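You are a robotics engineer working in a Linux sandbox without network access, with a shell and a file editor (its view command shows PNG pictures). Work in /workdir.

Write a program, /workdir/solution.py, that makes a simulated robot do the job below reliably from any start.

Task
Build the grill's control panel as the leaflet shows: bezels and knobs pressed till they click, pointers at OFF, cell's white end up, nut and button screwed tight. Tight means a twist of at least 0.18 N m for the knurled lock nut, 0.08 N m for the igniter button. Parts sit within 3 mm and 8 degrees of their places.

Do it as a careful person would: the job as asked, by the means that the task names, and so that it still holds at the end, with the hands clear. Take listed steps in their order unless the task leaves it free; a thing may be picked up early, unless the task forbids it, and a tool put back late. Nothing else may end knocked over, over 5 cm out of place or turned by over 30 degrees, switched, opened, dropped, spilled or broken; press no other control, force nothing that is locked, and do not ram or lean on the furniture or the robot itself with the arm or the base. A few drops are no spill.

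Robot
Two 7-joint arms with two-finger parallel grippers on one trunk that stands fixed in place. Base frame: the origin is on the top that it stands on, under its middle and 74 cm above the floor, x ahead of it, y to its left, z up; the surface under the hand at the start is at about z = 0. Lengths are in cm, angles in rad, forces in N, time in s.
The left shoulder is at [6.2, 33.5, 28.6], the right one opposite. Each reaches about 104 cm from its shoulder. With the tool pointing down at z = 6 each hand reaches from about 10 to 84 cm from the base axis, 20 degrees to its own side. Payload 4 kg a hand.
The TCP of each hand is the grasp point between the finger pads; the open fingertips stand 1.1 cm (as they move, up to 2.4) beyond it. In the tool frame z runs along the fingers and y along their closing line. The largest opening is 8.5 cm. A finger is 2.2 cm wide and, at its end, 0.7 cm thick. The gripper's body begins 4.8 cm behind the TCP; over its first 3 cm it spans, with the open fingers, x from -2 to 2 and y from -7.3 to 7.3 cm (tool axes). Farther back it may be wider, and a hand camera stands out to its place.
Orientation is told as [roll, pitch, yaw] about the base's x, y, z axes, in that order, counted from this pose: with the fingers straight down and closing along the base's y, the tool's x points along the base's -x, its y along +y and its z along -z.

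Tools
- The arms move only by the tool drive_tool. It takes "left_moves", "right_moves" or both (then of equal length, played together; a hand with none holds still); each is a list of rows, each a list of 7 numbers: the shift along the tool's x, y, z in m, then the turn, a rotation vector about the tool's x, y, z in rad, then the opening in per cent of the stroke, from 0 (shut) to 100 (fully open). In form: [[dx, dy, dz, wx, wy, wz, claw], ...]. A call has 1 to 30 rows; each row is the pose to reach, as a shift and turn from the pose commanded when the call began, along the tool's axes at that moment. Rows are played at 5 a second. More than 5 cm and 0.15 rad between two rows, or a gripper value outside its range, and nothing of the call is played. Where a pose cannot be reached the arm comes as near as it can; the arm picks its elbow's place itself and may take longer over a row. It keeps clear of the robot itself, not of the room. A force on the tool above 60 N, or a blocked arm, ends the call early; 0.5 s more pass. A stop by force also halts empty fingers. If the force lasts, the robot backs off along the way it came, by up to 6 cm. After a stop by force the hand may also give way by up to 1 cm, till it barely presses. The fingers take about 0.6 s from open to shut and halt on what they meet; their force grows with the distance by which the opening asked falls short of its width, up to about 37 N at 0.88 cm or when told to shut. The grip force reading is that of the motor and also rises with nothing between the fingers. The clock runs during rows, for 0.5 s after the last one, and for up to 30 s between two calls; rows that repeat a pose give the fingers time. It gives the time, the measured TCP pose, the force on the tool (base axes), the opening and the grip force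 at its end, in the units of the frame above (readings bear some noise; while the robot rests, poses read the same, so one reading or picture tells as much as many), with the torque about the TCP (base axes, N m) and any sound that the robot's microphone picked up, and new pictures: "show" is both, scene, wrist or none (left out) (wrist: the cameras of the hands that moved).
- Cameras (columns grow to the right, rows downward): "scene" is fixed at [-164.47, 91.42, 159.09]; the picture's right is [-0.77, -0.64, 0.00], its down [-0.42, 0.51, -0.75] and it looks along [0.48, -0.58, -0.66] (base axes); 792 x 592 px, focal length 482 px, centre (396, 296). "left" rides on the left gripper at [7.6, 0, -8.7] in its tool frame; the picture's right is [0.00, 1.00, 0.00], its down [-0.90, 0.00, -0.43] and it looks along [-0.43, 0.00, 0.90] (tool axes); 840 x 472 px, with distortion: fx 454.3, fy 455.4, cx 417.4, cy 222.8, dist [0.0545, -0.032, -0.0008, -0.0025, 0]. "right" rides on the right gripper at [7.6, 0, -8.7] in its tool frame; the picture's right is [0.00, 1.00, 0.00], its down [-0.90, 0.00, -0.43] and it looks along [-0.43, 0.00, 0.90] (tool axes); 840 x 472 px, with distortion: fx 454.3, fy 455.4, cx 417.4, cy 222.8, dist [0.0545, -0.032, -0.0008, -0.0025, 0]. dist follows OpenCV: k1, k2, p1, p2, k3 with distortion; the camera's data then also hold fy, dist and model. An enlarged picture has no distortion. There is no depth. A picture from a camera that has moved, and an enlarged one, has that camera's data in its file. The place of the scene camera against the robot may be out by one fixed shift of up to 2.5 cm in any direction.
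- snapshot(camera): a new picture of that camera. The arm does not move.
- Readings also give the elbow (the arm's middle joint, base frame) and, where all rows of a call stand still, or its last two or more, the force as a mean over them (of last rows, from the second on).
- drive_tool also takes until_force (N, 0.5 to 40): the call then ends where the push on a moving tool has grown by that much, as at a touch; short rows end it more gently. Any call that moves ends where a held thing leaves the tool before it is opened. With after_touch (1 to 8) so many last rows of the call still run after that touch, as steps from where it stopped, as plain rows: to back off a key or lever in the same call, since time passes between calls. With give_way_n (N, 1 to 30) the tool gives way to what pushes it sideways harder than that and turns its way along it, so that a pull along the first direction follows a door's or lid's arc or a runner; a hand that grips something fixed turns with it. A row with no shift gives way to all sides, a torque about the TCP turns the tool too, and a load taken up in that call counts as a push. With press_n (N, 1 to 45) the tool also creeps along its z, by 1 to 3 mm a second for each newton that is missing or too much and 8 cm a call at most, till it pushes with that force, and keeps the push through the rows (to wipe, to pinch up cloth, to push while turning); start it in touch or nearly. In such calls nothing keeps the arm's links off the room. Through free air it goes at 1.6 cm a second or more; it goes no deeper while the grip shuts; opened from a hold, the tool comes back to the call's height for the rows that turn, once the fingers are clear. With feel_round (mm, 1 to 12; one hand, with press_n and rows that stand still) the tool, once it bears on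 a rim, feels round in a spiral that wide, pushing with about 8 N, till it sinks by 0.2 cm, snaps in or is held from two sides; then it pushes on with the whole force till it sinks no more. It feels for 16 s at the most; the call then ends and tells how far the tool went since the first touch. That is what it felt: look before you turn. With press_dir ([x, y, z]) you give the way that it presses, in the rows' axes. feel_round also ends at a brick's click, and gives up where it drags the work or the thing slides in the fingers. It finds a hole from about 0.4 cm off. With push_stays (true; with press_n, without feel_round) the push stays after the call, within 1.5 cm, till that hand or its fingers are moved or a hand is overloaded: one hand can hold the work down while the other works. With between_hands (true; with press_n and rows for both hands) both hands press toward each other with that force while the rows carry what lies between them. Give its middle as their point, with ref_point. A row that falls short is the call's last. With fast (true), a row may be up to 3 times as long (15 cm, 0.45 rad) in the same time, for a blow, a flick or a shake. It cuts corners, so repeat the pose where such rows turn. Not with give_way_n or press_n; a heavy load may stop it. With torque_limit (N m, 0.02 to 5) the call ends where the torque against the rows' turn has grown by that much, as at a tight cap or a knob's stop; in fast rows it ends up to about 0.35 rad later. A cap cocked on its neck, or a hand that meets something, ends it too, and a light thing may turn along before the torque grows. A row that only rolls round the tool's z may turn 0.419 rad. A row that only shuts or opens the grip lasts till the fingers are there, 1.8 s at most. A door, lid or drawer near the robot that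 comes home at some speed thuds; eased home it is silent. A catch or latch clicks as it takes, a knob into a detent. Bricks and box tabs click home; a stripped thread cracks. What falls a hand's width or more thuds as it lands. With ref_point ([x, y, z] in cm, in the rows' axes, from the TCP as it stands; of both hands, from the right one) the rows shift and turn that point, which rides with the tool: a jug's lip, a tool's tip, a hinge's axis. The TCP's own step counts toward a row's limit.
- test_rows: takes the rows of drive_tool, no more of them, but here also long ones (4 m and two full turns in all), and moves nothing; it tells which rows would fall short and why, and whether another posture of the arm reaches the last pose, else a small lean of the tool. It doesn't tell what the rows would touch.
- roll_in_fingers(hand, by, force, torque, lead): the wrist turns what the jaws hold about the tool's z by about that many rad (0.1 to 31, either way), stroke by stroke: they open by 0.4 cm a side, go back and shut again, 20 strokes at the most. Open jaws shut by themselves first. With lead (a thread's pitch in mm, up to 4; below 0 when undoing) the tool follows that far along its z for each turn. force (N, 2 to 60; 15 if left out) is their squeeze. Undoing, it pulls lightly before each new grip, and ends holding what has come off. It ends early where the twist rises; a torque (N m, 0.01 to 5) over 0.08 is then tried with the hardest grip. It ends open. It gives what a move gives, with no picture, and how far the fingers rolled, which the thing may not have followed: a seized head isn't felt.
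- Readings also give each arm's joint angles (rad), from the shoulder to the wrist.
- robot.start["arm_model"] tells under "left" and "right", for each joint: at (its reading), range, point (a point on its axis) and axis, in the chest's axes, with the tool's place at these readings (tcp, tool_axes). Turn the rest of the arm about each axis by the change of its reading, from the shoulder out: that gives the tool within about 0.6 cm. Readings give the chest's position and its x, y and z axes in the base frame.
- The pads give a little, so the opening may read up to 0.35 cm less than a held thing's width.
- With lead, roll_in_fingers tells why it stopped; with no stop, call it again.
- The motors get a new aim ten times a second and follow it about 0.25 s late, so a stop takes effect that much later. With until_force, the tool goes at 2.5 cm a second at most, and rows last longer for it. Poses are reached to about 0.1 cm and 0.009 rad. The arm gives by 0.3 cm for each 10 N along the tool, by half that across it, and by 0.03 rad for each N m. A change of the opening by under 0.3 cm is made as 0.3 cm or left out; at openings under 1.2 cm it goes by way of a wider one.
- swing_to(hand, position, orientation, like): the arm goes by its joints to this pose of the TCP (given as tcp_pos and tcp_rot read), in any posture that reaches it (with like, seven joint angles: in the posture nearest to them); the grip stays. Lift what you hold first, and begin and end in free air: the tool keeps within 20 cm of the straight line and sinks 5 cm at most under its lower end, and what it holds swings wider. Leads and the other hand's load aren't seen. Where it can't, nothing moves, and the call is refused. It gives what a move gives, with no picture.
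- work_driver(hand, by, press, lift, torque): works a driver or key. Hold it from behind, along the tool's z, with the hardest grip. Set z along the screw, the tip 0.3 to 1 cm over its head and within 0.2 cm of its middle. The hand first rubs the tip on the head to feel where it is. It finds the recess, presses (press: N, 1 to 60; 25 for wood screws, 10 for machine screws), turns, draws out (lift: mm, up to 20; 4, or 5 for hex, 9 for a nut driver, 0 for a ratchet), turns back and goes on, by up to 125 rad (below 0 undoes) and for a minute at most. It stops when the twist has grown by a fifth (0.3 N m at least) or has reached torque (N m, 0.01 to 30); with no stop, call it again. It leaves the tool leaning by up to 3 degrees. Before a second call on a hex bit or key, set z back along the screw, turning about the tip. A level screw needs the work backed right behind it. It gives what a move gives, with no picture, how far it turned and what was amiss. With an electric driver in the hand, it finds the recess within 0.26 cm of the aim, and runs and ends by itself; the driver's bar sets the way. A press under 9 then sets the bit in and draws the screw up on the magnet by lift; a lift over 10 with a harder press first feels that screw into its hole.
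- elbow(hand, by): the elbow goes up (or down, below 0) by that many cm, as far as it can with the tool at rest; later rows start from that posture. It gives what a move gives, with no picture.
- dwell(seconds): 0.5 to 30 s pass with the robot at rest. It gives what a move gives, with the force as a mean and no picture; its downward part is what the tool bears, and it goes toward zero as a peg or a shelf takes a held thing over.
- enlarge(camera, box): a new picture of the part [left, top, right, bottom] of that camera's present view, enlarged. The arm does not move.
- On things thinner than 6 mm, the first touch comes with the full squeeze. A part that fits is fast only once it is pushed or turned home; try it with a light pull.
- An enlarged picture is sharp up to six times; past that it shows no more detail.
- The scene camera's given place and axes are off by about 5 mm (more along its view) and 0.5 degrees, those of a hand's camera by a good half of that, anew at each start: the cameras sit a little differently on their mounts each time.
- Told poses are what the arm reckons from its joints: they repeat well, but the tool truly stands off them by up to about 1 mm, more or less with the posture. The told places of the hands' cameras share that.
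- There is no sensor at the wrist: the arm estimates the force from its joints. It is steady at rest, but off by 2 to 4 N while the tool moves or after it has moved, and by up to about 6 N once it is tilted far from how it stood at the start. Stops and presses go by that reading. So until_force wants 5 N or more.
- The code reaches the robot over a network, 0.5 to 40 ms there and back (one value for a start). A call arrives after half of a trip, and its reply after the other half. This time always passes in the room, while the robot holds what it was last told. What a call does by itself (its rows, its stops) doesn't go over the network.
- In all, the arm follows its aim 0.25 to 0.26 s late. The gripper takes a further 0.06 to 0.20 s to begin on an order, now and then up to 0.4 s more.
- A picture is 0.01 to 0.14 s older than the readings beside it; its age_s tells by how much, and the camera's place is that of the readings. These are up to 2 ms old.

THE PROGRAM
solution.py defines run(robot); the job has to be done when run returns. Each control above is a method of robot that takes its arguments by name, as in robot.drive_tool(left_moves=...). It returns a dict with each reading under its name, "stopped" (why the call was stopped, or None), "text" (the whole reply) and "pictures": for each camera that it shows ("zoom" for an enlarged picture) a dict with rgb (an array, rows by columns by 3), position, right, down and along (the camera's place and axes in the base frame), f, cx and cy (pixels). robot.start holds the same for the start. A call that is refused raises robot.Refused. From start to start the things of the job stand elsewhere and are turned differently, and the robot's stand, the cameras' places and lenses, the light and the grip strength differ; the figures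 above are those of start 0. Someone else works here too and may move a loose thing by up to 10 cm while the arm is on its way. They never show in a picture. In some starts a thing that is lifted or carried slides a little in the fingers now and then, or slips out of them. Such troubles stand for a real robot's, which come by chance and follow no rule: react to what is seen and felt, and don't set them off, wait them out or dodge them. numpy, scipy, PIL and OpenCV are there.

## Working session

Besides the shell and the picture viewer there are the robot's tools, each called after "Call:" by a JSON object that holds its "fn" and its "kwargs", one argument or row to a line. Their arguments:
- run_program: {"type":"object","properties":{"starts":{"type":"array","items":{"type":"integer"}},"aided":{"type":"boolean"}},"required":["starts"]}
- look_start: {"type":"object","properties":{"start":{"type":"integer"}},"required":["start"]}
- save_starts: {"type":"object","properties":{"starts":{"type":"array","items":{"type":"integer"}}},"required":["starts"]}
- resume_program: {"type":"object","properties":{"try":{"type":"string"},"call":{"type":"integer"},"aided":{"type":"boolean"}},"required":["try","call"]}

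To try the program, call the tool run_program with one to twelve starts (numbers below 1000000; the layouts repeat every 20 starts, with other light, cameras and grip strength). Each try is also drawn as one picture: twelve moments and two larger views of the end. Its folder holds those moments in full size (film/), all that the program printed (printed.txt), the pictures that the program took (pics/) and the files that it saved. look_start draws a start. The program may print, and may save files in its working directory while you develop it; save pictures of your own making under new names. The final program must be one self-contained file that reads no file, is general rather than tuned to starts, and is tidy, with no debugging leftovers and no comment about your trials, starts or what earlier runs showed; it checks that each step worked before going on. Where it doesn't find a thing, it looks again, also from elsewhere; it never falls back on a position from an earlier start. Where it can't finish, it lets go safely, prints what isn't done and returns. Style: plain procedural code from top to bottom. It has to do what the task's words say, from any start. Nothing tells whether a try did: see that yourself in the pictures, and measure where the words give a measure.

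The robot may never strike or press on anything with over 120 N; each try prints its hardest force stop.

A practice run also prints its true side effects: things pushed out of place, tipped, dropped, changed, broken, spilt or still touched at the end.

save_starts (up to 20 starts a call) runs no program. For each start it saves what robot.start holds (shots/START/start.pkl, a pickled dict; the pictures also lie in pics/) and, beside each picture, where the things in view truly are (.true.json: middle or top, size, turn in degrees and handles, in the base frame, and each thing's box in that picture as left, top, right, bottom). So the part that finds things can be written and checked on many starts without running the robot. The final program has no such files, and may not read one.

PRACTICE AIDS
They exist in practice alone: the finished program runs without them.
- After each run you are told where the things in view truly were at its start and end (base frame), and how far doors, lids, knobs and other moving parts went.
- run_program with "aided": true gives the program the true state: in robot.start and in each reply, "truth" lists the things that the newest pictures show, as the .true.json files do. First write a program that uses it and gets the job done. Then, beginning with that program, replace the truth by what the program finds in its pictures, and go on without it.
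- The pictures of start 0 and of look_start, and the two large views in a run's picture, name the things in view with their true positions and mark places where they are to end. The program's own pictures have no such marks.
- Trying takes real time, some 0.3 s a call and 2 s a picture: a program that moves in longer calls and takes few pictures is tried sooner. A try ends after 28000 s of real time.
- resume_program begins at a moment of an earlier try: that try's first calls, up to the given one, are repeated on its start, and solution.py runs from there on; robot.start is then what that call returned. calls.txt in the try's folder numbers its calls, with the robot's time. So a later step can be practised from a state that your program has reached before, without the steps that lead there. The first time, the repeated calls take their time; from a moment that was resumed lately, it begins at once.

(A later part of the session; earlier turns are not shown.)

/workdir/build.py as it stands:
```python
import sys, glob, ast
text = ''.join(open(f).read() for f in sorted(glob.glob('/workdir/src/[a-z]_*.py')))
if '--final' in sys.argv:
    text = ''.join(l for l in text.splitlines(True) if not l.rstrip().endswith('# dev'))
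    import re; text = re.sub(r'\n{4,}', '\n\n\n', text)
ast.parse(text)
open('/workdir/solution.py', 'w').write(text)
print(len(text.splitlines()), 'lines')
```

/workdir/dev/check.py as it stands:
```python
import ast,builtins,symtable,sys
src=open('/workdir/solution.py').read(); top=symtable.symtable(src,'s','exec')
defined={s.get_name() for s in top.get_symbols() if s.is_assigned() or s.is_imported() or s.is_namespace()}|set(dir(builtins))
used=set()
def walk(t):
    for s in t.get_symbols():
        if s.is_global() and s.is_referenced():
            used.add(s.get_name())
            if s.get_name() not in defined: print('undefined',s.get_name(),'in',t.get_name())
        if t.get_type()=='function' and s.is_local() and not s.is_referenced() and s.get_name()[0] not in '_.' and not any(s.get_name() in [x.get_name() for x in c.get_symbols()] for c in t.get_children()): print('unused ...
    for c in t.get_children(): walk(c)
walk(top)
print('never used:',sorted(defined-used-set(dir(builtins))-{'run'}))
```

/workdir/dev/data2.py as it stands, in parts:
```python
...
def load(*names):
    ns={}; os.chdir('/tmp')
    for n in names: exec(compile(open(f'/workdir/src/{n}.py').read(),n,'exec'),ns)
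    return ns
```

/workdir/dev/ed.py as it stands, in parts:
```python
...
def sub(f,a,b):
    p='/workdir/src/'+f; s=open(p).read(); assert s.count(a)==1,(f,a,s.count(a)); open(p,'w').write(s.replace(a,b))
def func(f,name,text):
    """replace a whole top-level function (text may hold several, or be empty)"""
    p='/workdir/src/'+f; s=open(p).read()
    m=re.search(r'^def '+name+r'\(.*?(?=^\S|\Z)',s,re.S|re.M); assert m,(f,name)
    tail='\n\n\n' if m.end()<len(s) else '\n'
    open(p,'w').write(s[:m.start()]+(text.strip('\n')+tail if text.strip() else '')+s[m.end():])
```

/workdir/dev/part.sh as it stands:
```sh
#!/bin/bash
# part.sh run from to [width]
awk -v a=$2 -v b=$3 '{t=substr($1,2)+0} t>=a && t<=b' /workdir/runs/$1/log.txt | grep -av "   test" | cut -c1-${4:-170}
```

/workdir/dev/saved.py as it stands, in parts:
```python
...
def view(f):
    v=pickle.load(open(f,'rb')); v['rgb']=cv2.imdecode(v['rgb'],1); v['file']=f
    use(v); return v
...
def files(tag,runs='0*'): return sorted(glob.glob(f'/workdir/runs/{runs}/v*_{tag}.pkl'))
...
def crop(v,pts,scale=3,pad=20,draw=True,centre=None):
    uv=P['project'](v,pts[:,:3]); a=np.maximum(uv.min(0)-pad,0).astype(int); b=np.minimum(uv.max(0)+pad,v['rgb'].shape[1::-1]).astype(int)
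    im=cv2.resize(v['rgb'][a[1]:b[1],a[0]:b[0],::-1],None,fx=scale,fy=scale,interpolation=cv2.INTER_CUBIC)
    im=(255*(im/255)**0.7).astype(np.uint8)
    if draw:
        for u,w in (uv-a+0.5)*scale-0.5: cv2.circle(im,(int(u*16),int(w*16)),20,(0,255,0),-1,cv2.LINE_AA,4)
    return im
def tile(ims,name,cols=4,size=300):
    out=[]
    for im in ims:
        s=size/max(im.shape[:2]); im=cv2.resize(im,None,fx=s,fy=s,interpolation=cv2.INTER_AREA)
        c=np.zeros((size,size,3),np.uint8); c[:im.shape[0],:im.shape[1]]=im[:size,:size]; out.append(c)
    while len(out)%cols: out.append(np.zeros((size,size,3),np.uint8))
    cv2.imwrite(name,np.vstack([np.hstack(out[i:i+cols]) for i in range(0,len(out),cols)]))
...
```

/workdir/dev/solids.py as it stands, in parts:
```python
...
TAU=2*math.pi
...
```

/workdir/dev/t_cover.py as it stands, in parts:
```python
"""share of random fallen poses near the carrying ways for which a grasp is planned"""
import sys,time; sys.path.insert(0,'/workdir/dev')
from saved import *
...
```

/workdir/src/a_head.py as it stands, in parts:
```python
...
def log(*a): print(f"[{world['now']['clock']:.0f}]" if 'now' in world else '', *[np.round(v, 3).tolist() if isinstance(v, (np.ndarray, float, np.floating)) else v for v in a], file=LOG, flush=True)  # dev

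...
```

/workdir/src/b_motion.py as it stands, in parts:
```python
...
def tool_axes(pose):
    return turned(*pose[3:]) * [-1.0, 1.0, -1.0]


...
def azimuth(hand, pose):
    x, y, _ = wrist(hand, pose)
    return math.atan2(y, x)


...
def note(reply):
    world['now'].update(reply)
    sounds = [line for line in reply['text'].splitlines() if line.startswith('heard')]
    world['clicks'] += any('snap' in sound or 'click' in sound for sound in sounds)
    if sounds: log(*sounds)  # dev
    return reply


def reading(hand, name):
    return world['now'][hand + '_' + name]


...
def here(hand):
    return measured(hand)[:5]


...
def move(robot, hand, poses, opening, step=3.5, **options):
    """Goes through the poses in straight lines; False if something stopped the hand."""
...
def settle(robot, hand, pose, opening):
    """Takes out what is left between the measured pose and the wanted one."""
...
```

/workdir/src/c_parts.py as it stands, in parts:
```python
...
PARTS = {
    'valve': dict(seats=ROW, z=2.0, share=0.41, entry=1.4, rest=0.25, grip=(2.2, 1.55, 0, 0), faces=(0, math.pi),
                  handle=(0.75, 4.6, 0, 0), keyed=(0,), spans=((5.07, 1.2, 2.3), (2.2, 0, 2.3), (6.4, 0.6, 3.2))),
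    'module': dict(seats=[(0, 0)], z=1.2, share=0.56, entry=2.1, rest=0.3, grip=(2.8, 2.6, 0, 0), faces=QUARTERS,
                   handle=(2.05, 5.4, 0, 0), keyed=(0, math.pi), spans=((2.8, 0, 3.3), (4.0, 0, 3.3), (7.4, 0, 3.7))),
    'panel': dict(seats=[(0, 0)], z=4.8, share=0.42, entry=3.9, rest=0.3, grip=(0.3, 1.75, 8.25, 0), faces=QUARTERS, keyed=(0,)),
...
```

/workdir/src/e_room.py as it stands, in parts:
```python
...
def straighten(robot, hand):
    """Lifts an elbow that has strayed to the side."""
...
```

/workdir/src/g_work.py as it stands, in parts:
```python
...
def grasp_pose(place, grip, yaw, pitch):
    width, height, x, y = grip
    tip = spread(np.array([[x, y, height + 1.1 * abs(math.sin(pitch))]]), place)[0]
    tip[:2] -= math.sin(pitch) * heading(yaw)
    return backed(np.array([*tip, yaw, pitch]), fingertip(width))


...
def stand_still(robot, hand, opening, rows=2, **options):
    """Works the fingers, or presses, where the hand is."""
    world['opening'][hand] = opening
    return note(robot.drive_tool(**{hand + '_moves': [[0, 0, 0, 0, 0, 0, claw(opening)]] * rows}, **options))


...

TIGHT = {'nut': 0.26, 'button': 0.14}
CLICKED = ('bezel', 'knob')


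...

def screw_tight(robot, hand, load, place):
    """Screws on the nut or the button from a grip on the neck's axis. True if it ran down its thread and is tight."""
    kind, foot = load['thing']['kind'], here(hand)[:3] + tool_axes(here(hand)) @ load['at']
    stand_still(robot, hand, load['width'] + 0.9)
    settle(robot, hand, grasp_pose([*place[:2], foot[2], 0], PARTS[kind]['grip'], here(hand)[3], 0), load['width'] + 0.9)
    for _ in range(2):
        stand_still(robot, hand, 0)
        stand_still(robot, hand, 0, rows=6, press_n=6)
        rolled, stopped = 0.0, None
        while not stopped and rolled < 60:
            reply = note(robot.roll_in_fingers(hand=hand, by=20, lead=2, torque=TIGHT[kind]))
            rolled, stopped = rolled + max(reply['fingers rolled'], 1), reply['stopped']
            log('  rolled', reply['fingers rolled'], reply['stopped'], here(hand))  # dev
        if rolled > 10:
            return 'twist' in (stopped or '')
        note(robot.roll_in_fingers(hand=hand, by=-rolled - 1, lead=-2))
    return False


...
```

```bash
cd /workdir; cat > /tmp/e1.py <<'EOF'
import sys; sys.path.insert(0,'/workdir/dev')
from ed import *
func('g_work.py','screw_tight','''def wind_back(robot, hand, kind, foot, by):
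    """Opens round the nut or button on this foot and turns back, so that the wrist alone can then roll it by so much."""
    grip = PARTS[kind]['grip']
    pose, opening = grasp_pose([*foot, 0], grip, here(hand)[3], 0), grip[0] + 0.9
    start = np.array([*pose[:3], azimuth(hand, pose) + math.pi + by / 2, 0])
    stand_still(robot, hand, opening)
    move(robot, hand, [pose, start], opening)
    settle(robot, hand, start, opening)
    straighten(robot, hand)


def screw_tight(robot, hand, load, place):
    """Screws on the nut or the button from a grip on the neck's axis. True if it ran down its thread and is tight."""
    def foot():
        return [*place[:2], max(place[2], top - 0.1 * LEAD * rolled / TAU)]

    kind, top = load['thing']['kind'], (here(hand)[:3] + tool_axes(here(hand)) @ load['at'])[2]
    for _ in range(3):
        rolled, tight = 0.0, False
        while not tight and rolled < 45:
            wind_back(robot, hand, kind, foot(), ROLL)
            if not rolled:
                stand_still(robot, hand, 0)
                stand_still(robot, hand, 0, rows=6, press_n=6)
            reply = note(robot.roll_in_fingers(hand=hand, by=ROLL, lead=LEAD, torque=TIGHT[kind]))
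            rolled, tight = rolled + max(reply['fingers rolled'], 1), 'twist' in (reply['stopped'] or '')
            log('  rolled', rolled, reply['stopped'], here(hand), reading(hand, 'joint angles')[2])  # dev
        if rolled > 10:
            return tight
        # So early a stop is a crossed thread.
        while rolled > -1:
            wind_back(robot, hand, kind, foot(), -ROLL)
            note(robot.roll_in_fingers(hand=hand, by=-ROLL, lead=-LEAD))
            rolled -= ROLL
    return False
''')
sub('g_work.py',"TIGHT = {'nut': 0.26, 'button': 0.14}\n","TIGHT = {'nut': 0.26, 'button': 0.14}\nLEAD, ROLL = 2, 2.2\n")
EOF
python3 /tmp/e1.py; python3 build.py; python3 dev/check.py | grep -v ^unused; cat dev/ed.py; dev/part.sh 029_start75 100 960 200
```

```text
1690 lines
never used: ['json', 'os', 'time']
import re
def sub(f,a,b):
    p='/workdir/src/'+f; s=open(p).read(); assert s.count(a)==1,(f,a,s.count(a)); open(p,'w').write(s.replace(a,b))
def func(f,name,text):
    """replace a whole top-level function (text may hold several, or be empty)"""
    p='/workdir/src/'+f; s=open(p).read()
    m=re.search(r'^def '+name+r'\(.*?(?=^\S|\Z)',s,re.S|re.M); assert m,(f,name)
    tail='\n\n\n' if m.end()<len(s) else '\n'
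    open(p,'w').write(s[:m.start()]+(text.strip('\n')+tail if text.strip() else '')+s[m.end():])
[138] calibrated right 27 median miss 0.012 [-0.302, -0.037, 0.523] [-5.345, -3.099, -3.422] [27.156, -10.975, 0.0, -0.001]
[148] found panel 1.839 [42.66, -9.164, 0.0, 6.258] 
[148] found nut 1.821 [57.112, 26.931, 0.0, 0.0] 
[148] found module 1.796 [17.511, 3.641, 0.0, 1.342] 
[148] found button 1.716 [49.347, 28.646, 0.0, 0.0] 
[148] found cell 1.653 [49.63, 23.567, 0.0, 0.0] 
[148] found knob 1.615 [35.091, -52.951, 0.0, 4.633] 
[148] found knob 1.612 [16.215, -57.049, 0.0, 3.839] 
[148] found bezel 1.554 [33.108, -41.957, 0.0, 0.0] 
[148] found valve 1.554 [25.49, 26.475, 0.0, 1.177] 
[148] found bezel 1.552 [41.323, -44.498, 0.0, 0.0] 
[148] found knob 1.551 [55.249, -49.879, 0.0, 1.135] 
[148] found knob 1.544 [11.384, -49.624, 0.0, 3.216] 
[148] found bezel 1.534 [55.943, -39.33, 0.0, 0.0] 
[148] found valve 1.532 [35.333, 33.815, 0.0, -0.052] 
[148] found valve 1.511 [44.967, 23.214, 0.0, 4.59] 
[148] found bezel 1.439 [20.89, -42.995, 0.0, 0.0] 
[148] found valve 1.422 [15.7, 21.95, 0.0, 3.085] 
[148] wall 74 posts 3110
[183] choose valve (2.9, 18.5) left at [35.333, 33.815, 0.0, -0.052] yaw 3.089 pitch 0 w 2.2 cost 6.823  end [30.02, 7.522, 6.027, 3.141, 0.0]
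[187]   sight valve [35.378, 33.869, 0.0, -0.097] [0.988, 0.536] 
[196]   grip 2.19 39.9 [0.022, 0.021, -0.017, -0.006, 0.009] [0.2, -0.3, -0.1]
[200]   held [0.035, -0.022, 0.004] 0.0 -0.0 [0.764, 0.759]
[207]   lowered [-0.005, 0.02, 0.016, 0.004, 0.004] [1.3, -0.1, -1.2]
[210]   seated valve 0.598 [-0.056, 0.048, 0.0, 0.003] 
[225] choose valve (2.9, 8.5) right at [15.7, 21.95, 0.0, 3.085] yaw 6.227 pitch 0 w 2.2 cost 2.081  end [30.068, -2.479, 6.027, 3.14, 0.0]
[230]   sight valve [15.877, 21.924, -0.0, 3.135] [0.988, 0.536] 
[238]   grip 2.19 40.0 [0.003, -0.014, 0.053, -0.007, -0.002] [-0.8, 0.8, 0.1]
[248]   held [0.103, -0.002, 0.327] 0.017 -0.0 [0.537, 0.692]
[256]   lowered [0.022, 0.021, -0.074, 0.003, -0.002] [-0.1, 1.8, 1.6]
[258]   seated valve 0.577 [-0.001, 0.007, -0.0, 0.001] 
[258] choose valve (2.9, -8.5) right at [25.49, 26.475, 0.0, 1.177] yaw 4.318 pitch 0 w 2.2 cost 2.625  end [30.044, -19.479, 6.027, 3.14, 0.0]
[262]   sight valve [25.553, 26.524, 0.0, 1.23] [0.99, 0.595] 
[270]   grip 2.19 40.1 [-0.053, -0.094, 0.023, -0.007, -0.005] [-0.5, 0.1, -0.7]
[276]   held [0.069, -0.024, 0.003] -0.0 0.0 [0.725, 0.723]
[283]   lowered [0.04, -0.047, 0.027, 0.0, 0.0] [-0.6, 0.0, -0.1]
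[286]   seated valve 0.556 [0.012, -0.03, 0.0, -0.001] 
[299] choose valve (2.9, -18.5) left at [44.967, 23.214, 0.0, 4.59] yaw 2.356 pitch 0 w 0.75 cost 14.085 relay end [34.0, 22.0, 7.109, 3.142, 0.0]
[302]   sight valve [44.949, 23.152, 0.0, -1.715] [0.459, 0.52] 
[311]   grip 0.75 39.6 [0.101, -0.052, 0.061, -0.0, 0.002] [0.7, -0.8, -0.3]
[312]   STOP left stopped in row 5 (left hand): the held thing left the tool; the commanded pose is now the  [44.89, 23.11, 15.59, 2.333, -0.002] [44.949, 23.152, 16.109, 2.334, 0.0]
[312]   DROPPED valve [44.89, 23.11, 15.59, 2.333, -0.002]
[315]   truth []
[410]    fallen? valve [40.027, 21.814, 0.0] 0.535 [41.426, 20.517, 1.032] tilt 1.552 [18, 18, 18]
[410]    fallen? valve [38.1, 21.21, 0.0] 0.497 [41.381, 20.513, 0.791] tilt 1.503 [18, 18, 18]
[410]    fallen? valve [38.4, 24.81, 0.0] 0.201 [40.301, 21.99, 0.608] tilt 0.767 [18, 18, 18]
[410] found fallen valve 0.535 [38.441, 22.178, 1.141] []
[410] choose valve (2.9, -18.5) left at [37.8, 24.783, -4.4, 2.275] yaw 5.417 pitch -0.3 w 0.75 cost -31.684 relay end [46.703, 37.892, 6.391, 4.451, 1.15]
[443]   sight fallen 0.582 [-0.046, 0.041, 0.021] []
[451]   grip 0.63 39.2 [-0.006, -0.0, -0.032, 0.003, 0.003] [0.6, 1.4, -1.9]
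[457]   held [-0.076, -0.008, -0.003] 0.0 0.0 [0.606, 0.602]
[460]   STOP left stopped in row 5 (left hand): the held thing left the tool; the commanded pose is now the  [46.75, 37.96, 9.37, 4.466, 1.154] [46.735, 37.918, 7.46, 4.465, 1.15]
[460]   put down [0.015, 0.042, 2.91, 0.001, 0.004]
[460]   DROPPED valve [46.75, 37.96, 9.37, 4.466, 1.154]
[464]   truth []
[536]    fallen? valve [46.25, 35.11, 0.0] 0.489 [49.033, 35.459, 1.104] tilt 1.578 [18, 18, 18]
[536]    fallen? valve [47.535, 33.899, 0.0] 0.48 [49.021, 35.47, 1.028] tilt 1.561 [18, 18, 18]
[536] found fallen valve 0.489 [46.062, 33.77, 1.134] []
[579] choose valve (2.9, -18.5) left at [45.444, 31.16, -4.4, -2.266] yaw 0.875 pitch -0.5 w 0.75 cost -33.708 relay end [34.935, 23.619, 6.31, 1.047, 1.078]
[583]   sight fallen 0.508 [0.007, -0.072, -0.049] []
[587]   STOP left stopped in row 9 (left hand): the force on the tool changed by as much as was asked; the c [44.37, 29.96, 4.4, 0.85, -0.499] [44.912, 30.596, 2.929, 0.86, -0.5]
[587]   NO GRIP [-0.542, -0.636, 1.471, -0.01, 0.001] 
[601] choose valve (2.9, -18.5) left at [45.384, 31.144, -4.4, -2.282] yaw -2.282 pitch 0.75 w 0.75 cost -26.055 relay end [34.15, 22.559, 7.098, 4.451, -0.65]
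[606]   sight fallen 0.55 [-0.071, 0.006, -0.027] []
[610]   STOP left stopped in row 9 (left hand): the force on the tool changed by as much as was asked; the c [43.82, 29.27, 4.29, 4.011, 0.747] [44.707, 30.316, 2.785, 4.014, 0.75]
[610]   NO GRIP [-0.887, -1.046, 1.505, -0.003, -0.003] 
[615]   truth []
[716]    fallen? valve [47.094, 34.27, 0.0] 0.495 [49.043, 35.396, 1.172] tilt 1.564 [18, 18, 18]
[716]    fallen? valve [48.806, 33.723, 0.0] 0.487 [49.039, 35.398, 1.151] tilt 1.559 [18, 18, 18]
[716]    fallen? valve [45.85, 31.054, 0.0] 0.194 [46.524, 31.089, -0.053] tilt 0.123 [18, 18, 18]
[716] found fallen valve 0.495 [46.044, 33.756, 1.197] []
[760] choose valve (2.9, -18.5) right at [45.386, 31.155, -4.379, -2.282] yaw -2.282 pitch 0.75 w 0.75 cost -27.321 relay end [31.342, 22.658, 7.07, 2.356, -0.65]
[766]   sight fallen 0.52 [0.011, -0.123, -0.063] []
[770]   STOP right stopped in row 10 (right hand): the force on the tool changed by as much as was asked; the [43.97, 29.35, 4.28, 3.993, 0.749] [44.678, 30.294, 2.785, 3.991, 0.75]
[770]   NO GRIP [-0.708, -0.944, 1.495, 0.002, -0.001] 
[790] choose valve (2.9, -18.5) left at [45.357, 31.066, -4.4, -2.292] yaw 0.85 pitch -0.5 w 5.07 cost -21.942 relay end [33.683, 23.852, 2.864, 1.047, 1.056]
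[794]   sight fallen 0.634 [-0.068, -0.003, 0.04] []
[802]   grip 5.13 39.8 [0.072, -0.017, 0.004, -0.002, 0.002] [1.3, -1.0, -0.2]
[808]   held [0.033, -0.006, -0.002] -0.0 -0.0 [0.603, 0.68]
[814]   put down [-0.02, -0.005, 0.062, -0.0, 0.012]
[834] choose valve (2.9, -18.5) right at [34.014, 22.024, 0.0, 2.63] yaw 5.771 pitch 0 w 2.2 cost 11.654  end [30.03, -29.479, 6.027, 3.14, 0.0]
[839]   sight valve [34.012, 22.029, -0.0, 2.64] [0.989, 0.543] 
[847]   grip 2.19 39.0 [0.058, 0.001, -0.047, 0.003, -0.002] [0.2, 1.3, -0.8]
[856]   held [0.169, -0.003, 0.009] -0.0 -0.0 [0.759, 0.744]
[863]   lowered [0.05, -0.019, 0.021, -0.0, 0.005] [0.6, 0.6, 0.5]
[866]   seated valve 0.574 [-0.015, -0.007, -0.0, -0.005] 
[871] choose module (0, 0) right at [17.511, 3.641, 0.0, 1.342] yaw 2.912 pitch 0 w 2.8 cost 0.83  end [27.156, -10.975, 6.237, 4.711, 0.0]
[876]   sight module [17.526, 3.571, -0.0, 1.351] [0.979, 0.819] 
[884]   grip 2.79 39.1 [-0.046, -0.031, 0.013, -0.007, 0.0] [-0.5, 0.2, -0.5]
[891]   held [-0.044, 0.064, 0.001] 0.0 -0.001 [0.75, 0.652]
[899]   lowered [-0.012, -0.039, 0.039, -0.006, 0.003] [-1.2, 0.8, 1.0]
[902]   seated module 0.807 [0.008, -0.011, -0.0, -0.005] 
[902] choose panel (0, 0) right at [42.66, -9.164, 0.0, 6.258] yaw 10.97 pitch 0 w 0.3 cost 0.601  end [35.406, -10.987, 9.05, 4.711, 0.0]
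[910]   sight panel [42.733, -9.144, -0.0, -0.027] [1.0, 0.619] 
[928]   grip 0.27 35.6 [0.0, 0.009, 0.02, 0.001, -0.001] [-2.9, 0.9, -0.7]
[932]   held [-0.029, 0.017, 0.366] 0.004 -0.001 [0.541, 0.757]
[941]   lowered [0.002, -0.036, -0.266, -0.0, -0.006] [-0.6, 1.7, -3.0]
[943]   seated panel 0.856 [0.058, -0.023, 0.0, -0.0] 
[956] choose nut (0, 0) left at [57.112, 26.931, 0.0, 0.0] yaw 2.88 pitch 0 w 3.35 cost 1.872  end [27.105, -10.975, 8.906, 1.832, 0.0]
[959]   sight nut [57.116, 26.945, 0.0, -0.0] [1.0, 0.631] 
```

```bash
cd /workdir; cat dev/saved.py; ls runs/029_start75/*.pkl | grep -n fallen
```

```text
import pickle, glob, numpy as np, cv2, os, sys, math
def load(*names):
    ns={}; cwd=os.getcwd(); os.chdir('/tmp')
    for f in sorted(glob.glob('/workdir/src/[a-z]_*.py')): exec(compile(open(f).read(),f,'exec'),ns)
    os.chdir(cwd); ns['world']['now']={'clock':0}; ns['world']['jig']={}; ns['save']=lambda *a,**k:None
    return ns
P=load()
def view(f):
    v=pickle.load(open(f,'rb')); v['rgb']=cv2.imdecode(v['rgb'],1); v['file']=f
    use(v); return v
def use(v):
    P['world'].update(mount=v['mount'],wood=v['wood']); P['world']['now']['truth']=v['truth'] or []
def files(tag,runs='0*'): return sorted(glob.glob(f'/workdir/runs/{runs}/v*_{tag}.pkl'))
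def true(v,kind,near):
    t=[P['true_place'](t,kind) for t in v['truth'] or [] if t['name']==P['NAMES'][kind]]
    if not t: return None
    p,tilt=min(t,key=lambda q:np.linalg.norm(q[0][:2]-near[:2]))
    return (p,tilt)
def crop(v,pts,scale=3,pad=20,draw=True,centre=None):
    uv=P['project'](v,pts[:,:3]); a=np.maximum(uv.min(0)-pad,0).astype(int); b=np.minimum(uv.max(0)+pad,v['rgb'].shape[1::-1]).astype(int)
    im=cv2.resize(v['rgb'][a[1]:b[1],a[0]:b[0],::-1],None,fx=scale,fy=scale,interpolation=cv2.INTER_CUBIC)
    im=(255*(im/255)**0.7).astype(np.uint8)
    if draw:
        for u,w in (uv-a+0.5)*scale-0.5: cv2.circle(im,(int(u*16),int(w*16)),20,(0,255,0),-1,cv2.LINE_AA,4)
    return im
def tile(ims,name,cols=4,size=300):
    out=[]
    for im in ims:
        s=size/max(im.shape[:2]); im=cv2.resize(im,None,fx=s,fy=s,interpolation=cv2.INTER_AREA)
        c=np.zeros((size,size,3),np.uint8); c[:im.shape[0],:im.shape[1]]=im[:size,:size]; out.append(c)
    while len(out)%cols: out.append(np.zeros((size,size,3),np.uint8))
    cv2.imwrite(name,np.vstack([np.hstack(out[i:i+cols]) for i in range(0,len(out),cols)]))
def held_outline(v,outline,load=None):
    l=load or v['load']; axes=P['tool_axes'](v['tool'])
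    return P['moved'](outline,np.array([*(v['tool'][:3]+axes@l['at']),l['turn']]),axes@P['tool_axes']([0,0,0,0,l['pitch']]).T)
27:runs/029_start75/v026_sight_fallen.pkl
41:runs/029_start75/v040_sight_fallen.pkl
42:runs/029_start75/v041_sight_fallen.pkl
57:runs/029_start75/v056_sight_fallen.pkl
58:runs/029_start75/v057_sight_fallen.pkl
87:runs/029_start75/v086_sight_fallen.pkl
```

```bash
cd /workdir; cat > /tmp/v1.py <<'EOF'
import sys; sys.path.insert(0,'/workdir/dev')
from saved import *
ims=[]
for n in (41,56,57,86):
    v=view(f'runs/029_start75/v{n:03d}_sight_fallen.pkl')
    pts=np.array([[46+a,33+b,c] for a in(-7,7) for b in (-7,7) for c in (0,3)])
    ims.append(crop(v,pts,2,10,False))
tile(ims,'/tmp/a.png',2,480)
EOF
python3 /tmp/v1.py
```

```text
(no output)
```

View /tmp/a.png

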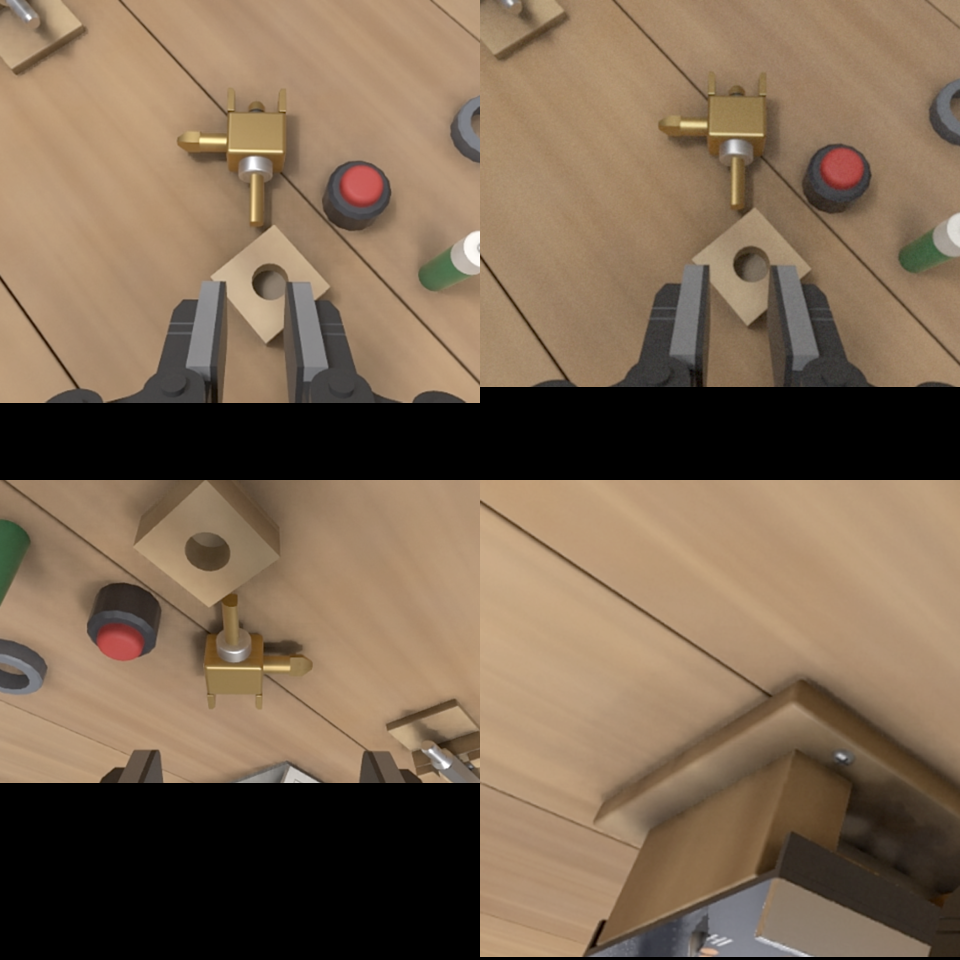

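```bash
cd /workdir; dev/part.sh 029_start78 380 2650 190
```

```text
[390] choose module (0, 0) left at [27.331, 6.86, 0.0, 1.639] yaw 3.21 pitch 0 w 2.8 cost 2.752  end [27.081, -26.005, 6.237, 1.569, 0.0]
[393]   sight module [27.253, 6.895, 0.0, 1.691] [0.992, 0.886] 
[401]   grip 2.81 35.8 [0.027, 0.035, -0.007, -0.002, -0.009] [1.8, -0.6, -0.3]
[403]   STOP left stopped in row 5 (left hand): the held thing left the tool; the commanded pose is now the  [27.15, 6.87, 14.09, 3.26, 0.006] [27.253, 6.895, 14.037, 3.262, 0.0]
[403]   DROPPED module [27.15, 6.87, 14.09, 3.26, 0.006]
[406]   truth []
[509]    fallen? module [28.928, 7.972, 0.0] 0.361 [26.616, 6.984, 2.35] tilt 1.64 [18, 18, 18]
[509]    fallen? module [30.954, 6.807, 0.0] 0.747 [28.709, 7.147, 1.955] tilt 1.575 [18, 18, 18]
[509]    fallen? module [31.127, 8.815, 0.0] 0.747 [28.709, 7.147, 1.955] tilt 1.575 [18, 18, 18]
[509]    fallen? module [29.2, 6.07, 0.0] 0.749 [28.709, 7.147, 1.954] tilt 1.575 [18, 18, 18]
[580]    fallen? module [33.106, 7.87, 0.0] 0.758 [28.706, 7.152, 1.981] tilt 1.573 [18, 18, 18]
[580] found fallen module 0.758 [32.393, 7.455, 1.972] []
[620] choose module (0, 0) left at [35.084, 7.676, -4.435, 0.082] yaw 3.224 pitch -0.5 w 2.8 cost -41.448 relay end [55.821, 12.821, 3.985, 3.927, 1.073]
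[625]   sight fallen 0.808 [-0.107, -0.019, -0.045] []
[633]   grip 2.81 36.3 [-0.044, -0.004, 0.051, 0.002, -0.002] [1.3, -0.2, -0.7]
[638]    posture left [55.79, 12.66, 13.0, 3.932, 1.07] [1.457, 1.124, 0.955, 1.696, 0.37, 0.709, -1.946]
[638]   held [-0.058, 0.014, 0.002] -0.0 -0.001 [0.744, 0.736]
[645]   put down [0.013, 0.006, 0.001, 0.009, 0.002]
[654] choose module (0, 0) left at [57.068, 14.068, 0.0, 2.363] yaw 3.933 pitch 0 w 2.8 cost 2.452  end [27.081, -26.005, 6.237, 1.569, 0.0]
[657]   sight module [57.045, 14.021, 0.0, 2.354] [0.995, 0.878] 
[666]   grip 2.81 35.8 [0.035, 0.039, 0.063, 0.001, 0.0] [0.5, 2.3, -0.5]
[670] heard: thud
[670]   STOP left stopped in row 12 (left hand): the held thing left the tool; the commanded pose is now the [44.62, -2.75, 15.94, 2.864, 0.003] [28.671, -24.157, 16.06, 1.667, -0.0]
[670]   DROPPED module [44.62, -2.75, 15.94, 2.864, 0.003]
[673]   truth []
[782]    fallen? module [51.95, -6.25, 3.0] 0.227 [52.88, -9.64, 3.899] tilt 1.709 [21, 21, 21]
[846]    fallen? module [53.2, 1.55, 0.0] 0.288 [52.875, 1.517, 7.173] tilt 2.587 [18, 18, 18]
[913]    fallen? module [52.195, -16.506, 3.0] 0.203 [50.572, -16.9, 4.16] tilt 1.704 [21, 21, 21]
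[964]    fallen? module [64.143, 1.279, 0.0] 0.244 [63.252, 2.171, 1.406] tilt 1.565 [18, 21, 18]
[964]    fallen? module [52.1, -19.5, 0.0] 0.208 [54.503, -19.44, 3.718] tilt 1.975 [21, 21, 21]
[964]    fallen? module [66.4, 2.15, 0.0] 0.103 [65.087, 0.981, 1.894] tilt 1.247 [18, 21, 18]
[1031]    fallen? module [52.0, -23.05, 3.0] 0.203 [49.842, -21.884, 3.657] tilt 1.674 [21, 21, 21]
[1031]    fallen? module [65.037, 3.977, 0.0] 0.154 [67.716, 2.35, 6.427] tilt 2.382 [18, 21, 18]
[1099]    fallen? module [43.9, -4.15, 1.4] 0.299 [42.403, -4.702, 4.968] tilt 1.973 [19, 18, 19]
[1099]    fallen? module [46.6, -4.95, 1.4] 0.251 [49.665, -5.661, 2.132] tilt 1.678 [19, 19, 19]
[1099]    fallen? module [44.512, -6.232, 1.4] 0.287 [42.646, -5.304, 5.533] tilt 1.973 [19, 18, 19]
[1099]    fallen? module [42.1, -5.35, 1.4] 0.267 [42.423, -4.477, 8.48] tilt 3.011 [19, 18, 19]
[1099]    fallen? module [48.545, -4.368, 1.4] 0.217 [47.809, -4.104, 7.546] tilt 2.736 [19, 21, 19]
[1099]    fallen? module [48.732, -5.67, 3.0] 0.245 [48.422, -4.72, 6.158] tilt 2.032 [19, 21, 19]
[1099]    fallen? module [40.75, -4.15, 1.4] 0.226 [39.661, -5.047, 9.129] tilt 3.031 [19, 21, 19]
[1099]    fallen? module [67.9, 4.3, 0.0] 0.161 [66.698, 3.292, 1.367] tilt 0.541 [18, 21, 18]
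[1099]    fallen? module [48.4, -6.55, 1.4] 0.312 [47.536, -4.203, 2.054] tilt 1.628 [19, 18, 18]
[1099]    fallen? module [68.792, 2.185, 0.0] 0.102 [68.241, 1.584, 6.396] tilt 2.477 [18, 21, 18]
[1280]    fallen? module [51.95, -6.25, 3.0] 0.321 [51.689, -5.226, 10.294] tilt 2.74 [21, 21, 21]
[1280]    fallen? module [51.778, -10.217, 0.0] 0.209 [50.233, -10.369, 2.36] tilt 1.574 [21, 21, 21]
[1352]    fallen? module [55.9, 1.85, 0.0] 0.215 [57.779, 0.482, 1.765] tilt 1.501 [18, 21, 18]
[1411]    fallen? module [52.05, -23.292, 3.0] 0.182 [54.369, -24.942, 4.932] tilt 1.565 [21, 21, 21]
[1464]    fallen? module [62.5, 0.95, 0.0] 0.207 [62.756, 3.782, 2.367] tilt 1.669 [18, 18, 18]
[1464]    fallen? module [66.212, 2.087, 0.0] 0.168 [65.162, 0.638, 2.803] tilt 1.215 [18, 18, 21]
[1464]    fallen? module [64.522, 3.906, 0.0] 0.141 [63.04, 5.088, 1.5] tilt 1.601 [18, 18, 21]
[1532]    fallen? module [45.104, -5.138, 1.4] 0.324 [42.553, -5.746, 1.671] tilt 1.62 [19, 19, 20]
[1532]    fallen? module [42.7, -5.95, 1.4] 0.265 [41.923, -4.969, 4.342] tilt 1.914 [20, 21, 18]
[1532]    fallen? module [48.279, -4.388, 3.0] 0.236 [48.276, -3.5, 3.721] tilt 1.612 [18, 20, 18]
[1532]    fallen? module [47.5, -5.95, 1.4] 0.315 [49.587, -5.709, 1.703] tilt 1.6 [19, 19, 20]
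[1532]    fallen? module [47.5, -6.25, 3.0] 0.249 [49.37, -5.187, 6.037] tilt 1.761 [19, 19, 20]
[1532]    fallen? module [67.587, 4.062, 0.0] 0.161 [66.97, 5.462, 2.512] tilt 1.421 [18, 19, 37]
[1532]    fallen? module [41.9, -4.15, 1.4] 0.193 [40.731, -5.447, 8.217] tilt 3.132 [20, 18, 19]
[1601]    fallen? module [40.05, -5.65, 1.4] 0.178 [40.103, -5.252, 9.293] tilt 3.064 [20, 21, 18]
[1601]    fallen? module [43.05, -7.95, 1.4] 0.236 [41.724, -4.418, 3.571] tilt 1.893 [19, 19, 18]
[1601]    fallen? module [46.751, -8.289, 1.4] 0.248 [47.901, -11.116, 1.698] tilt 1.695 [19, 18, 19]
[1671]    fallen? module [52.226, -33.347, 3.0] 0.207 [49.74, -34.598, 2.53] tilt 1.52 [21, 21, 21]
[1849]    fallen? module [51.9, 0.65, 0.0] 0.688 [50.543, -0.96, 1.974] tilt 1.581 [18, 18, 18]
[1911]    fallen? module [52.2, -4.15, 3.0] 0.241 [52.894, -1.94, 4.717] tilt 1.294 [18, 18, 18]
[1911] found fallen module 0.688 [54.23, -0.652, 1.936] []
[1944] choose module (0, 0) right at [56.92, -0.427, -4.492, 0.083] yaw 3.225 pitch 0.3 w 2.8 cost -24.084 relay end [49.34, 4.59, 4.364, 4.189, 1.15]
[1948]   sight fallen 0.899 [-0.079, 0.027, 0.074] []
[1953]   STOP right stopped in row 9 (right hand): the force on the tool changed by as much as was asked; the  [52.95, -0.65, 5.16, 3.227, 0.307] [53.329, -0.704, 3.629, 3.221, 0.3]
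[1953]   NO GRIP [-0.379, 0.054, 1.531, 0.006, 0.007] 
[1972] choose module (0, 0) left at [56.842, -0.424, -4.457, 0.08] yaw 1.65 pitch 0.75 w 7.4 cost -20.601 relay end [50.235, 7.499, 2.53, 2.88, 0.0]
[1977]   sight fallen 0.826 [-0.024, 0.035, -0.08] []
[1985]   grip 7.4 35.2 [-0.03, 0.002, 0.046, -0.005, 0.001] [1.4, 0.9, 4.3]
[1992]   held [0.119, -0.011, 0.022] 0.0 0.005 [0.827, 0.841]
[1998]   put down [0.04, -0.045, 0.818, -0.002, -0.002]
[2009] choose module (0, 0) left at [48.938, 4.016, 0.0, 2.881] yaw 4.452 pitch 0 w 2.8 cost 5.452  end [27.081, -26.005, 6.237, 1.569, 0.0]
[2012]   sight module None [0.0, 0.235] False
[2015]   truth []
[2124]    fallen? module [50.042, 5.059, 0.0] 0.72 [50.326, 3.631, 1.402] tilt 1.584 [18, 18, 18]
[2124]    fallen? module [51.25, 3.816, 0.0] 0.407 [50.126, 2.997, 1.59] tilt 1.613 [18, 18, 18]
[2124]    fallen? module [52.401, 5.666, 0.0] 0.72 [50.326, 3.631, 1.401] tilt 1.583 [18, 18, 18]
[2124]    fallen? module [50.816, 7.395, 0.0] 0.72 [50.326, 3.631, 1.401] tilt 1.583 [18, 18, 18]
[2200]    fallen? module [52.032, 9.154, 0.0] 0.352 [51.987, 10.615, 0.961] tilt 1.465 [18, 18, 18]
[2200] found fallen module 0.72 [51.296, 7.201, 1.354] []
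[2200] choose module (0, 0) left at [52.003, 9.807, -5.079, 1.306] yaw 4.447 pitch -0.5 w 4.0 cost -41.643 relay end [10.351, 62.22, 3.907, 5.76, 1.083]
[2226]   sight fallen 0.737 [-0.197, -0.022, -0.081] []
[2232]   grip 4.0 36.1 [0.032, 0.045, -0.006, 0.003, -0.001] [2.3, 1.0, 0.4]
[2234]   STOP left stopped in row 5 (left hand): the held thing left the tool; the commanded pose is now the  [52.01, 10.57, 10.11, 4.438, -0.501] [52.311, 11.556, 11.804, 4.444, -0.5]
[2234]   DROPPED module [52.01, 10.57, 10.11, 4.438, -0.501]
[2237]   truth []
[2341]    fallen? module [53.41, 9.977, 0.0] 0.399 [54.088, 11.484, 1.339] tilt 1.566 [18, 18, 18]
[2341]    fallen? module [51.721, 8.815, 0.0] 0.783 [50.072, 5.311, 1.385] tilt 1.586 [18, 18, 18]
[2341]    fallen? module [52.739, 6.585, 0.0] 0.783 [50.072, 5.311, 1.385] tilt 1.586 [18, 18, 18]
[2409]    fallen? module [50.369, 6.812, 0.0] 0.783 [50.072, 5.311, 1.385] tilt 1.586 [18, 18, 18]
[2409]    fallen? module [51.75, 4.97, 0.0] 0.4 [49.008, 3.637, 1.092] tilt 1.506 [18, 18, 18]
[2409] found fallen module 0.783 [52.085, 8.414, 1.328] []
[2409] choose module (0, 0) left at [53.555, 10.679, -5.114, 0.995] yaw 4.137 pitch -0.5 w 4.0 cost -41.742 relay end [18.492, 59.595, 3.902, 3.403, 1.086]
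[2443]   sight fallen 0.726 [-0.058, -0.053, -0.087] []
[2451]   grip 4.0 35.8 [0.029, 0.002, 0.034, -0.004, 0.001] [1.2, 1.1, 0.3]
[2460]    posture left [18.44, 59.52, 12.94, 3.419, 1.082] [-2.932, 1.271, -1.15, 2.519, 0.222, 0.154, 1.588]
[2460]   held [-0.088, -0.012, -0.005] -0.0 0.0 [0.757, 0.767]
[2467]   put down [-0.005, -0.017, -0.102, -0.009, 0.0]
[2482] choose module (0, 0) left at [20.127, 60.034, 0.0, 6.555] yaw 11.268 pitch 0 w 2.8 cost 2.452  end [27.081, -26.005, 6.237, 1.569, 0.0]
[2490]   sight module [20.07, 59.987, 0.0, 0.269] [0.987, 0.803] 
[2498]   grip 2.81 36.1 [-0.02, 0.073, -0.007, -0.001, 0.002] [0.9, 1.9, 0.9]
[2511]   held [-0.031, -0.007, -0.002] 0.0 -0.0 [0.753, 0.759]
[2519]   lowered [-0.005, -0.039, 0.002, 0.002, 0.004] [1.4, 2.5, 4.0]
[2521]   seated module 0.823 [-0.028, -0.061, 0.0, -6.278] 
[2536] choose panel (0, 0) right at [41.544, -27.708, 0.0, 0.005] yaw 1.576 pitch 0 w 0.3 cost 0.474  end [35.464, -25.978, 9.05, 1.57, 0.0]
[2544]   sight panel [41.631, -27.736, -0.0, 0.006] [1.0, 0.583] 
[2562]   grip 0.29 31.8 [-0.051, 0.047, 0.01, -0.005, 0.002] [-1.8, 0.7, -0.7]
[2566]   held [-0.009, -0.031, 1.027] -0.009 -0.001 [0.545, 0.734]
[2566]   SLID
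[2568]   held [-0.059, -0.038, 1.004] 0.032 0.0 [0.592, 0.764]
[2576]   put down [0.067, 0.098, -0.412, -0.001, -0.003]
[2590] choose panel (0, 0) right at [41.631, -27.783, 0.0, 0.002] yaw 4.714 pitch 0 w 0.3 cost 3.198  end [35.464, -25.978, 9.05, 4.711, 0.0]
[2598]   sight panel [41.778, -27.683, -0.0, 0.0] [1.0, 0.591] 
[2616]   grip 0.29 31.4 [-0.038, 0.002, 0.0, 0.002, -0.002] [-2.7, 0.6, 0.2]
[2620]   held [-0.044, 0.046, 0.273] -0.021 0.0 [0.721, 0.925]
[2629]   lowered [-0.029, -0.038, -0.221, -0.001, 0.002] [-0.8, 0.0, -2.7]
[2632]   seated panel 0.859 [0.022, 0.035, -0.0, -0.001] 
[2632] choose nut (0, 0) right at [38.54, 5.443, 0.0, 0.0] yaw 4.451 pitch 0 w 3.35 cost 1.858  end [27.214, -25.969, 8.906, 3.926, 0.0]
[2636]   sight nut [38.555, 5.446, -0.0, 0.0] [1.0, 0.713] 
[2644]   grip 3.31 35.7 [0.005, 0.004, 0.024, 0.003, -0.002] [0.7, 1.7, -0.5]
[2649]   held [0.03, 0.03, -0.0] 0.0 0.0 [0.692, 0.686]
```

```bash
cd /workdir; ls runs/029_start78/*.pkl | sed -n '30,75p' | xargs -n1 basename | tr '\n' ' '; cat > /tmp/v2.py <<'EOF'
import sys; sys.path.insert(0,'/workdir/dev')
from saved import *
ims=[]
fs=files('close_module','029_start78')
for f in fs:
    v=view(f)
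    if math.dist(v['spot'][:2],(53.2,1.55))<0.1 or math.dist(v['spot'][:2],(51.9,0.65))<0.1:
        print(f, v['spot'], v['tool'].round(1))
        pts=np.array([[54+a,-0.6+b,c] for a in(-8,8) for b in (-8,8) for c in (0,3)])
        ims.append(crop(v,pts,2,10,False))
tile(ims,'/tmp/a.png',3,360)
EOF
python3 /tmp/v2.py
```

```text
v029_close_module.pkl v030_close_module.pkl v031_close_module.pkl v032_close_module.pkl v033_sight_fallen.pkl v034_held_module.pkl v035_sight_module.pkl v036_dropped_module.pkl v037_again_module.pkl v038_again_module.pkl v039_again_module.pkl v040_again_module.pkl v041_again_module.pkl v042_again_module.pkl v043_again_module.pkl v044_again_module.pkl v045_again_module.pkl v046_again_module.pkl v047_close_module.pkl v048_close_module.pkl v049_close_module.pkl v050_close_module.pkl v051_close_module.pkl v052_close_module.pkl v053_close_module.pkl v054_close_module.pkl v055_close_module.pkl v056_close_module.pkl v057_close_module.pkl v058_close_module.pkl v059_close_module.pkl v060_close_module.pkl v061_close_module.pkl v062_again_module.pkl v063_again_module.pkl v064_again_module.pkl v065_again_module.pkl v066_again_module.pkl v067_again_module.pkl v068_again_module.pkl v069_again_module.pkl v070_again_module.pkl v071_again_module.pkl v072_again_module.pkl v073_again_module.pkl v074_again_module.pkl /workdir/runs/029_start78/v050_close_module.pkl [53.2   1.55  0.    0.  ] [53.2  1.6 18.   0.5 -0.   0. ]
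/workdir/runs/029_start78/v051_close_module.pkl [53.2   1.55  0.    0.  ] [53.2  1.6 17.9  2.6 -0.   0. ]
/workdir/runs/029_start78/v052_close_module.pkl [53.2   1.55  0.    0.  ] [53.3  1.6 18.   4.7 -0.  -0. ]
/workdir/runs/029_start78/v120_close_module.pkl [51.9   0.65  0.    0.  ] [51.9  0.6 18.   1.7 -0.   0. ]
/workdir/runs/029_start78/v121_close_module.pkl [51.9   0.65  0.    0.  ] [51.8  0.7 18.1  3.8 -0.  -0. ]
/workdir/runs/029_start78/v122_close_module.pkl [51.9   0.65  0.    0.  ] [51.8  0.7 17.9  5.9  0.   0. ]
```

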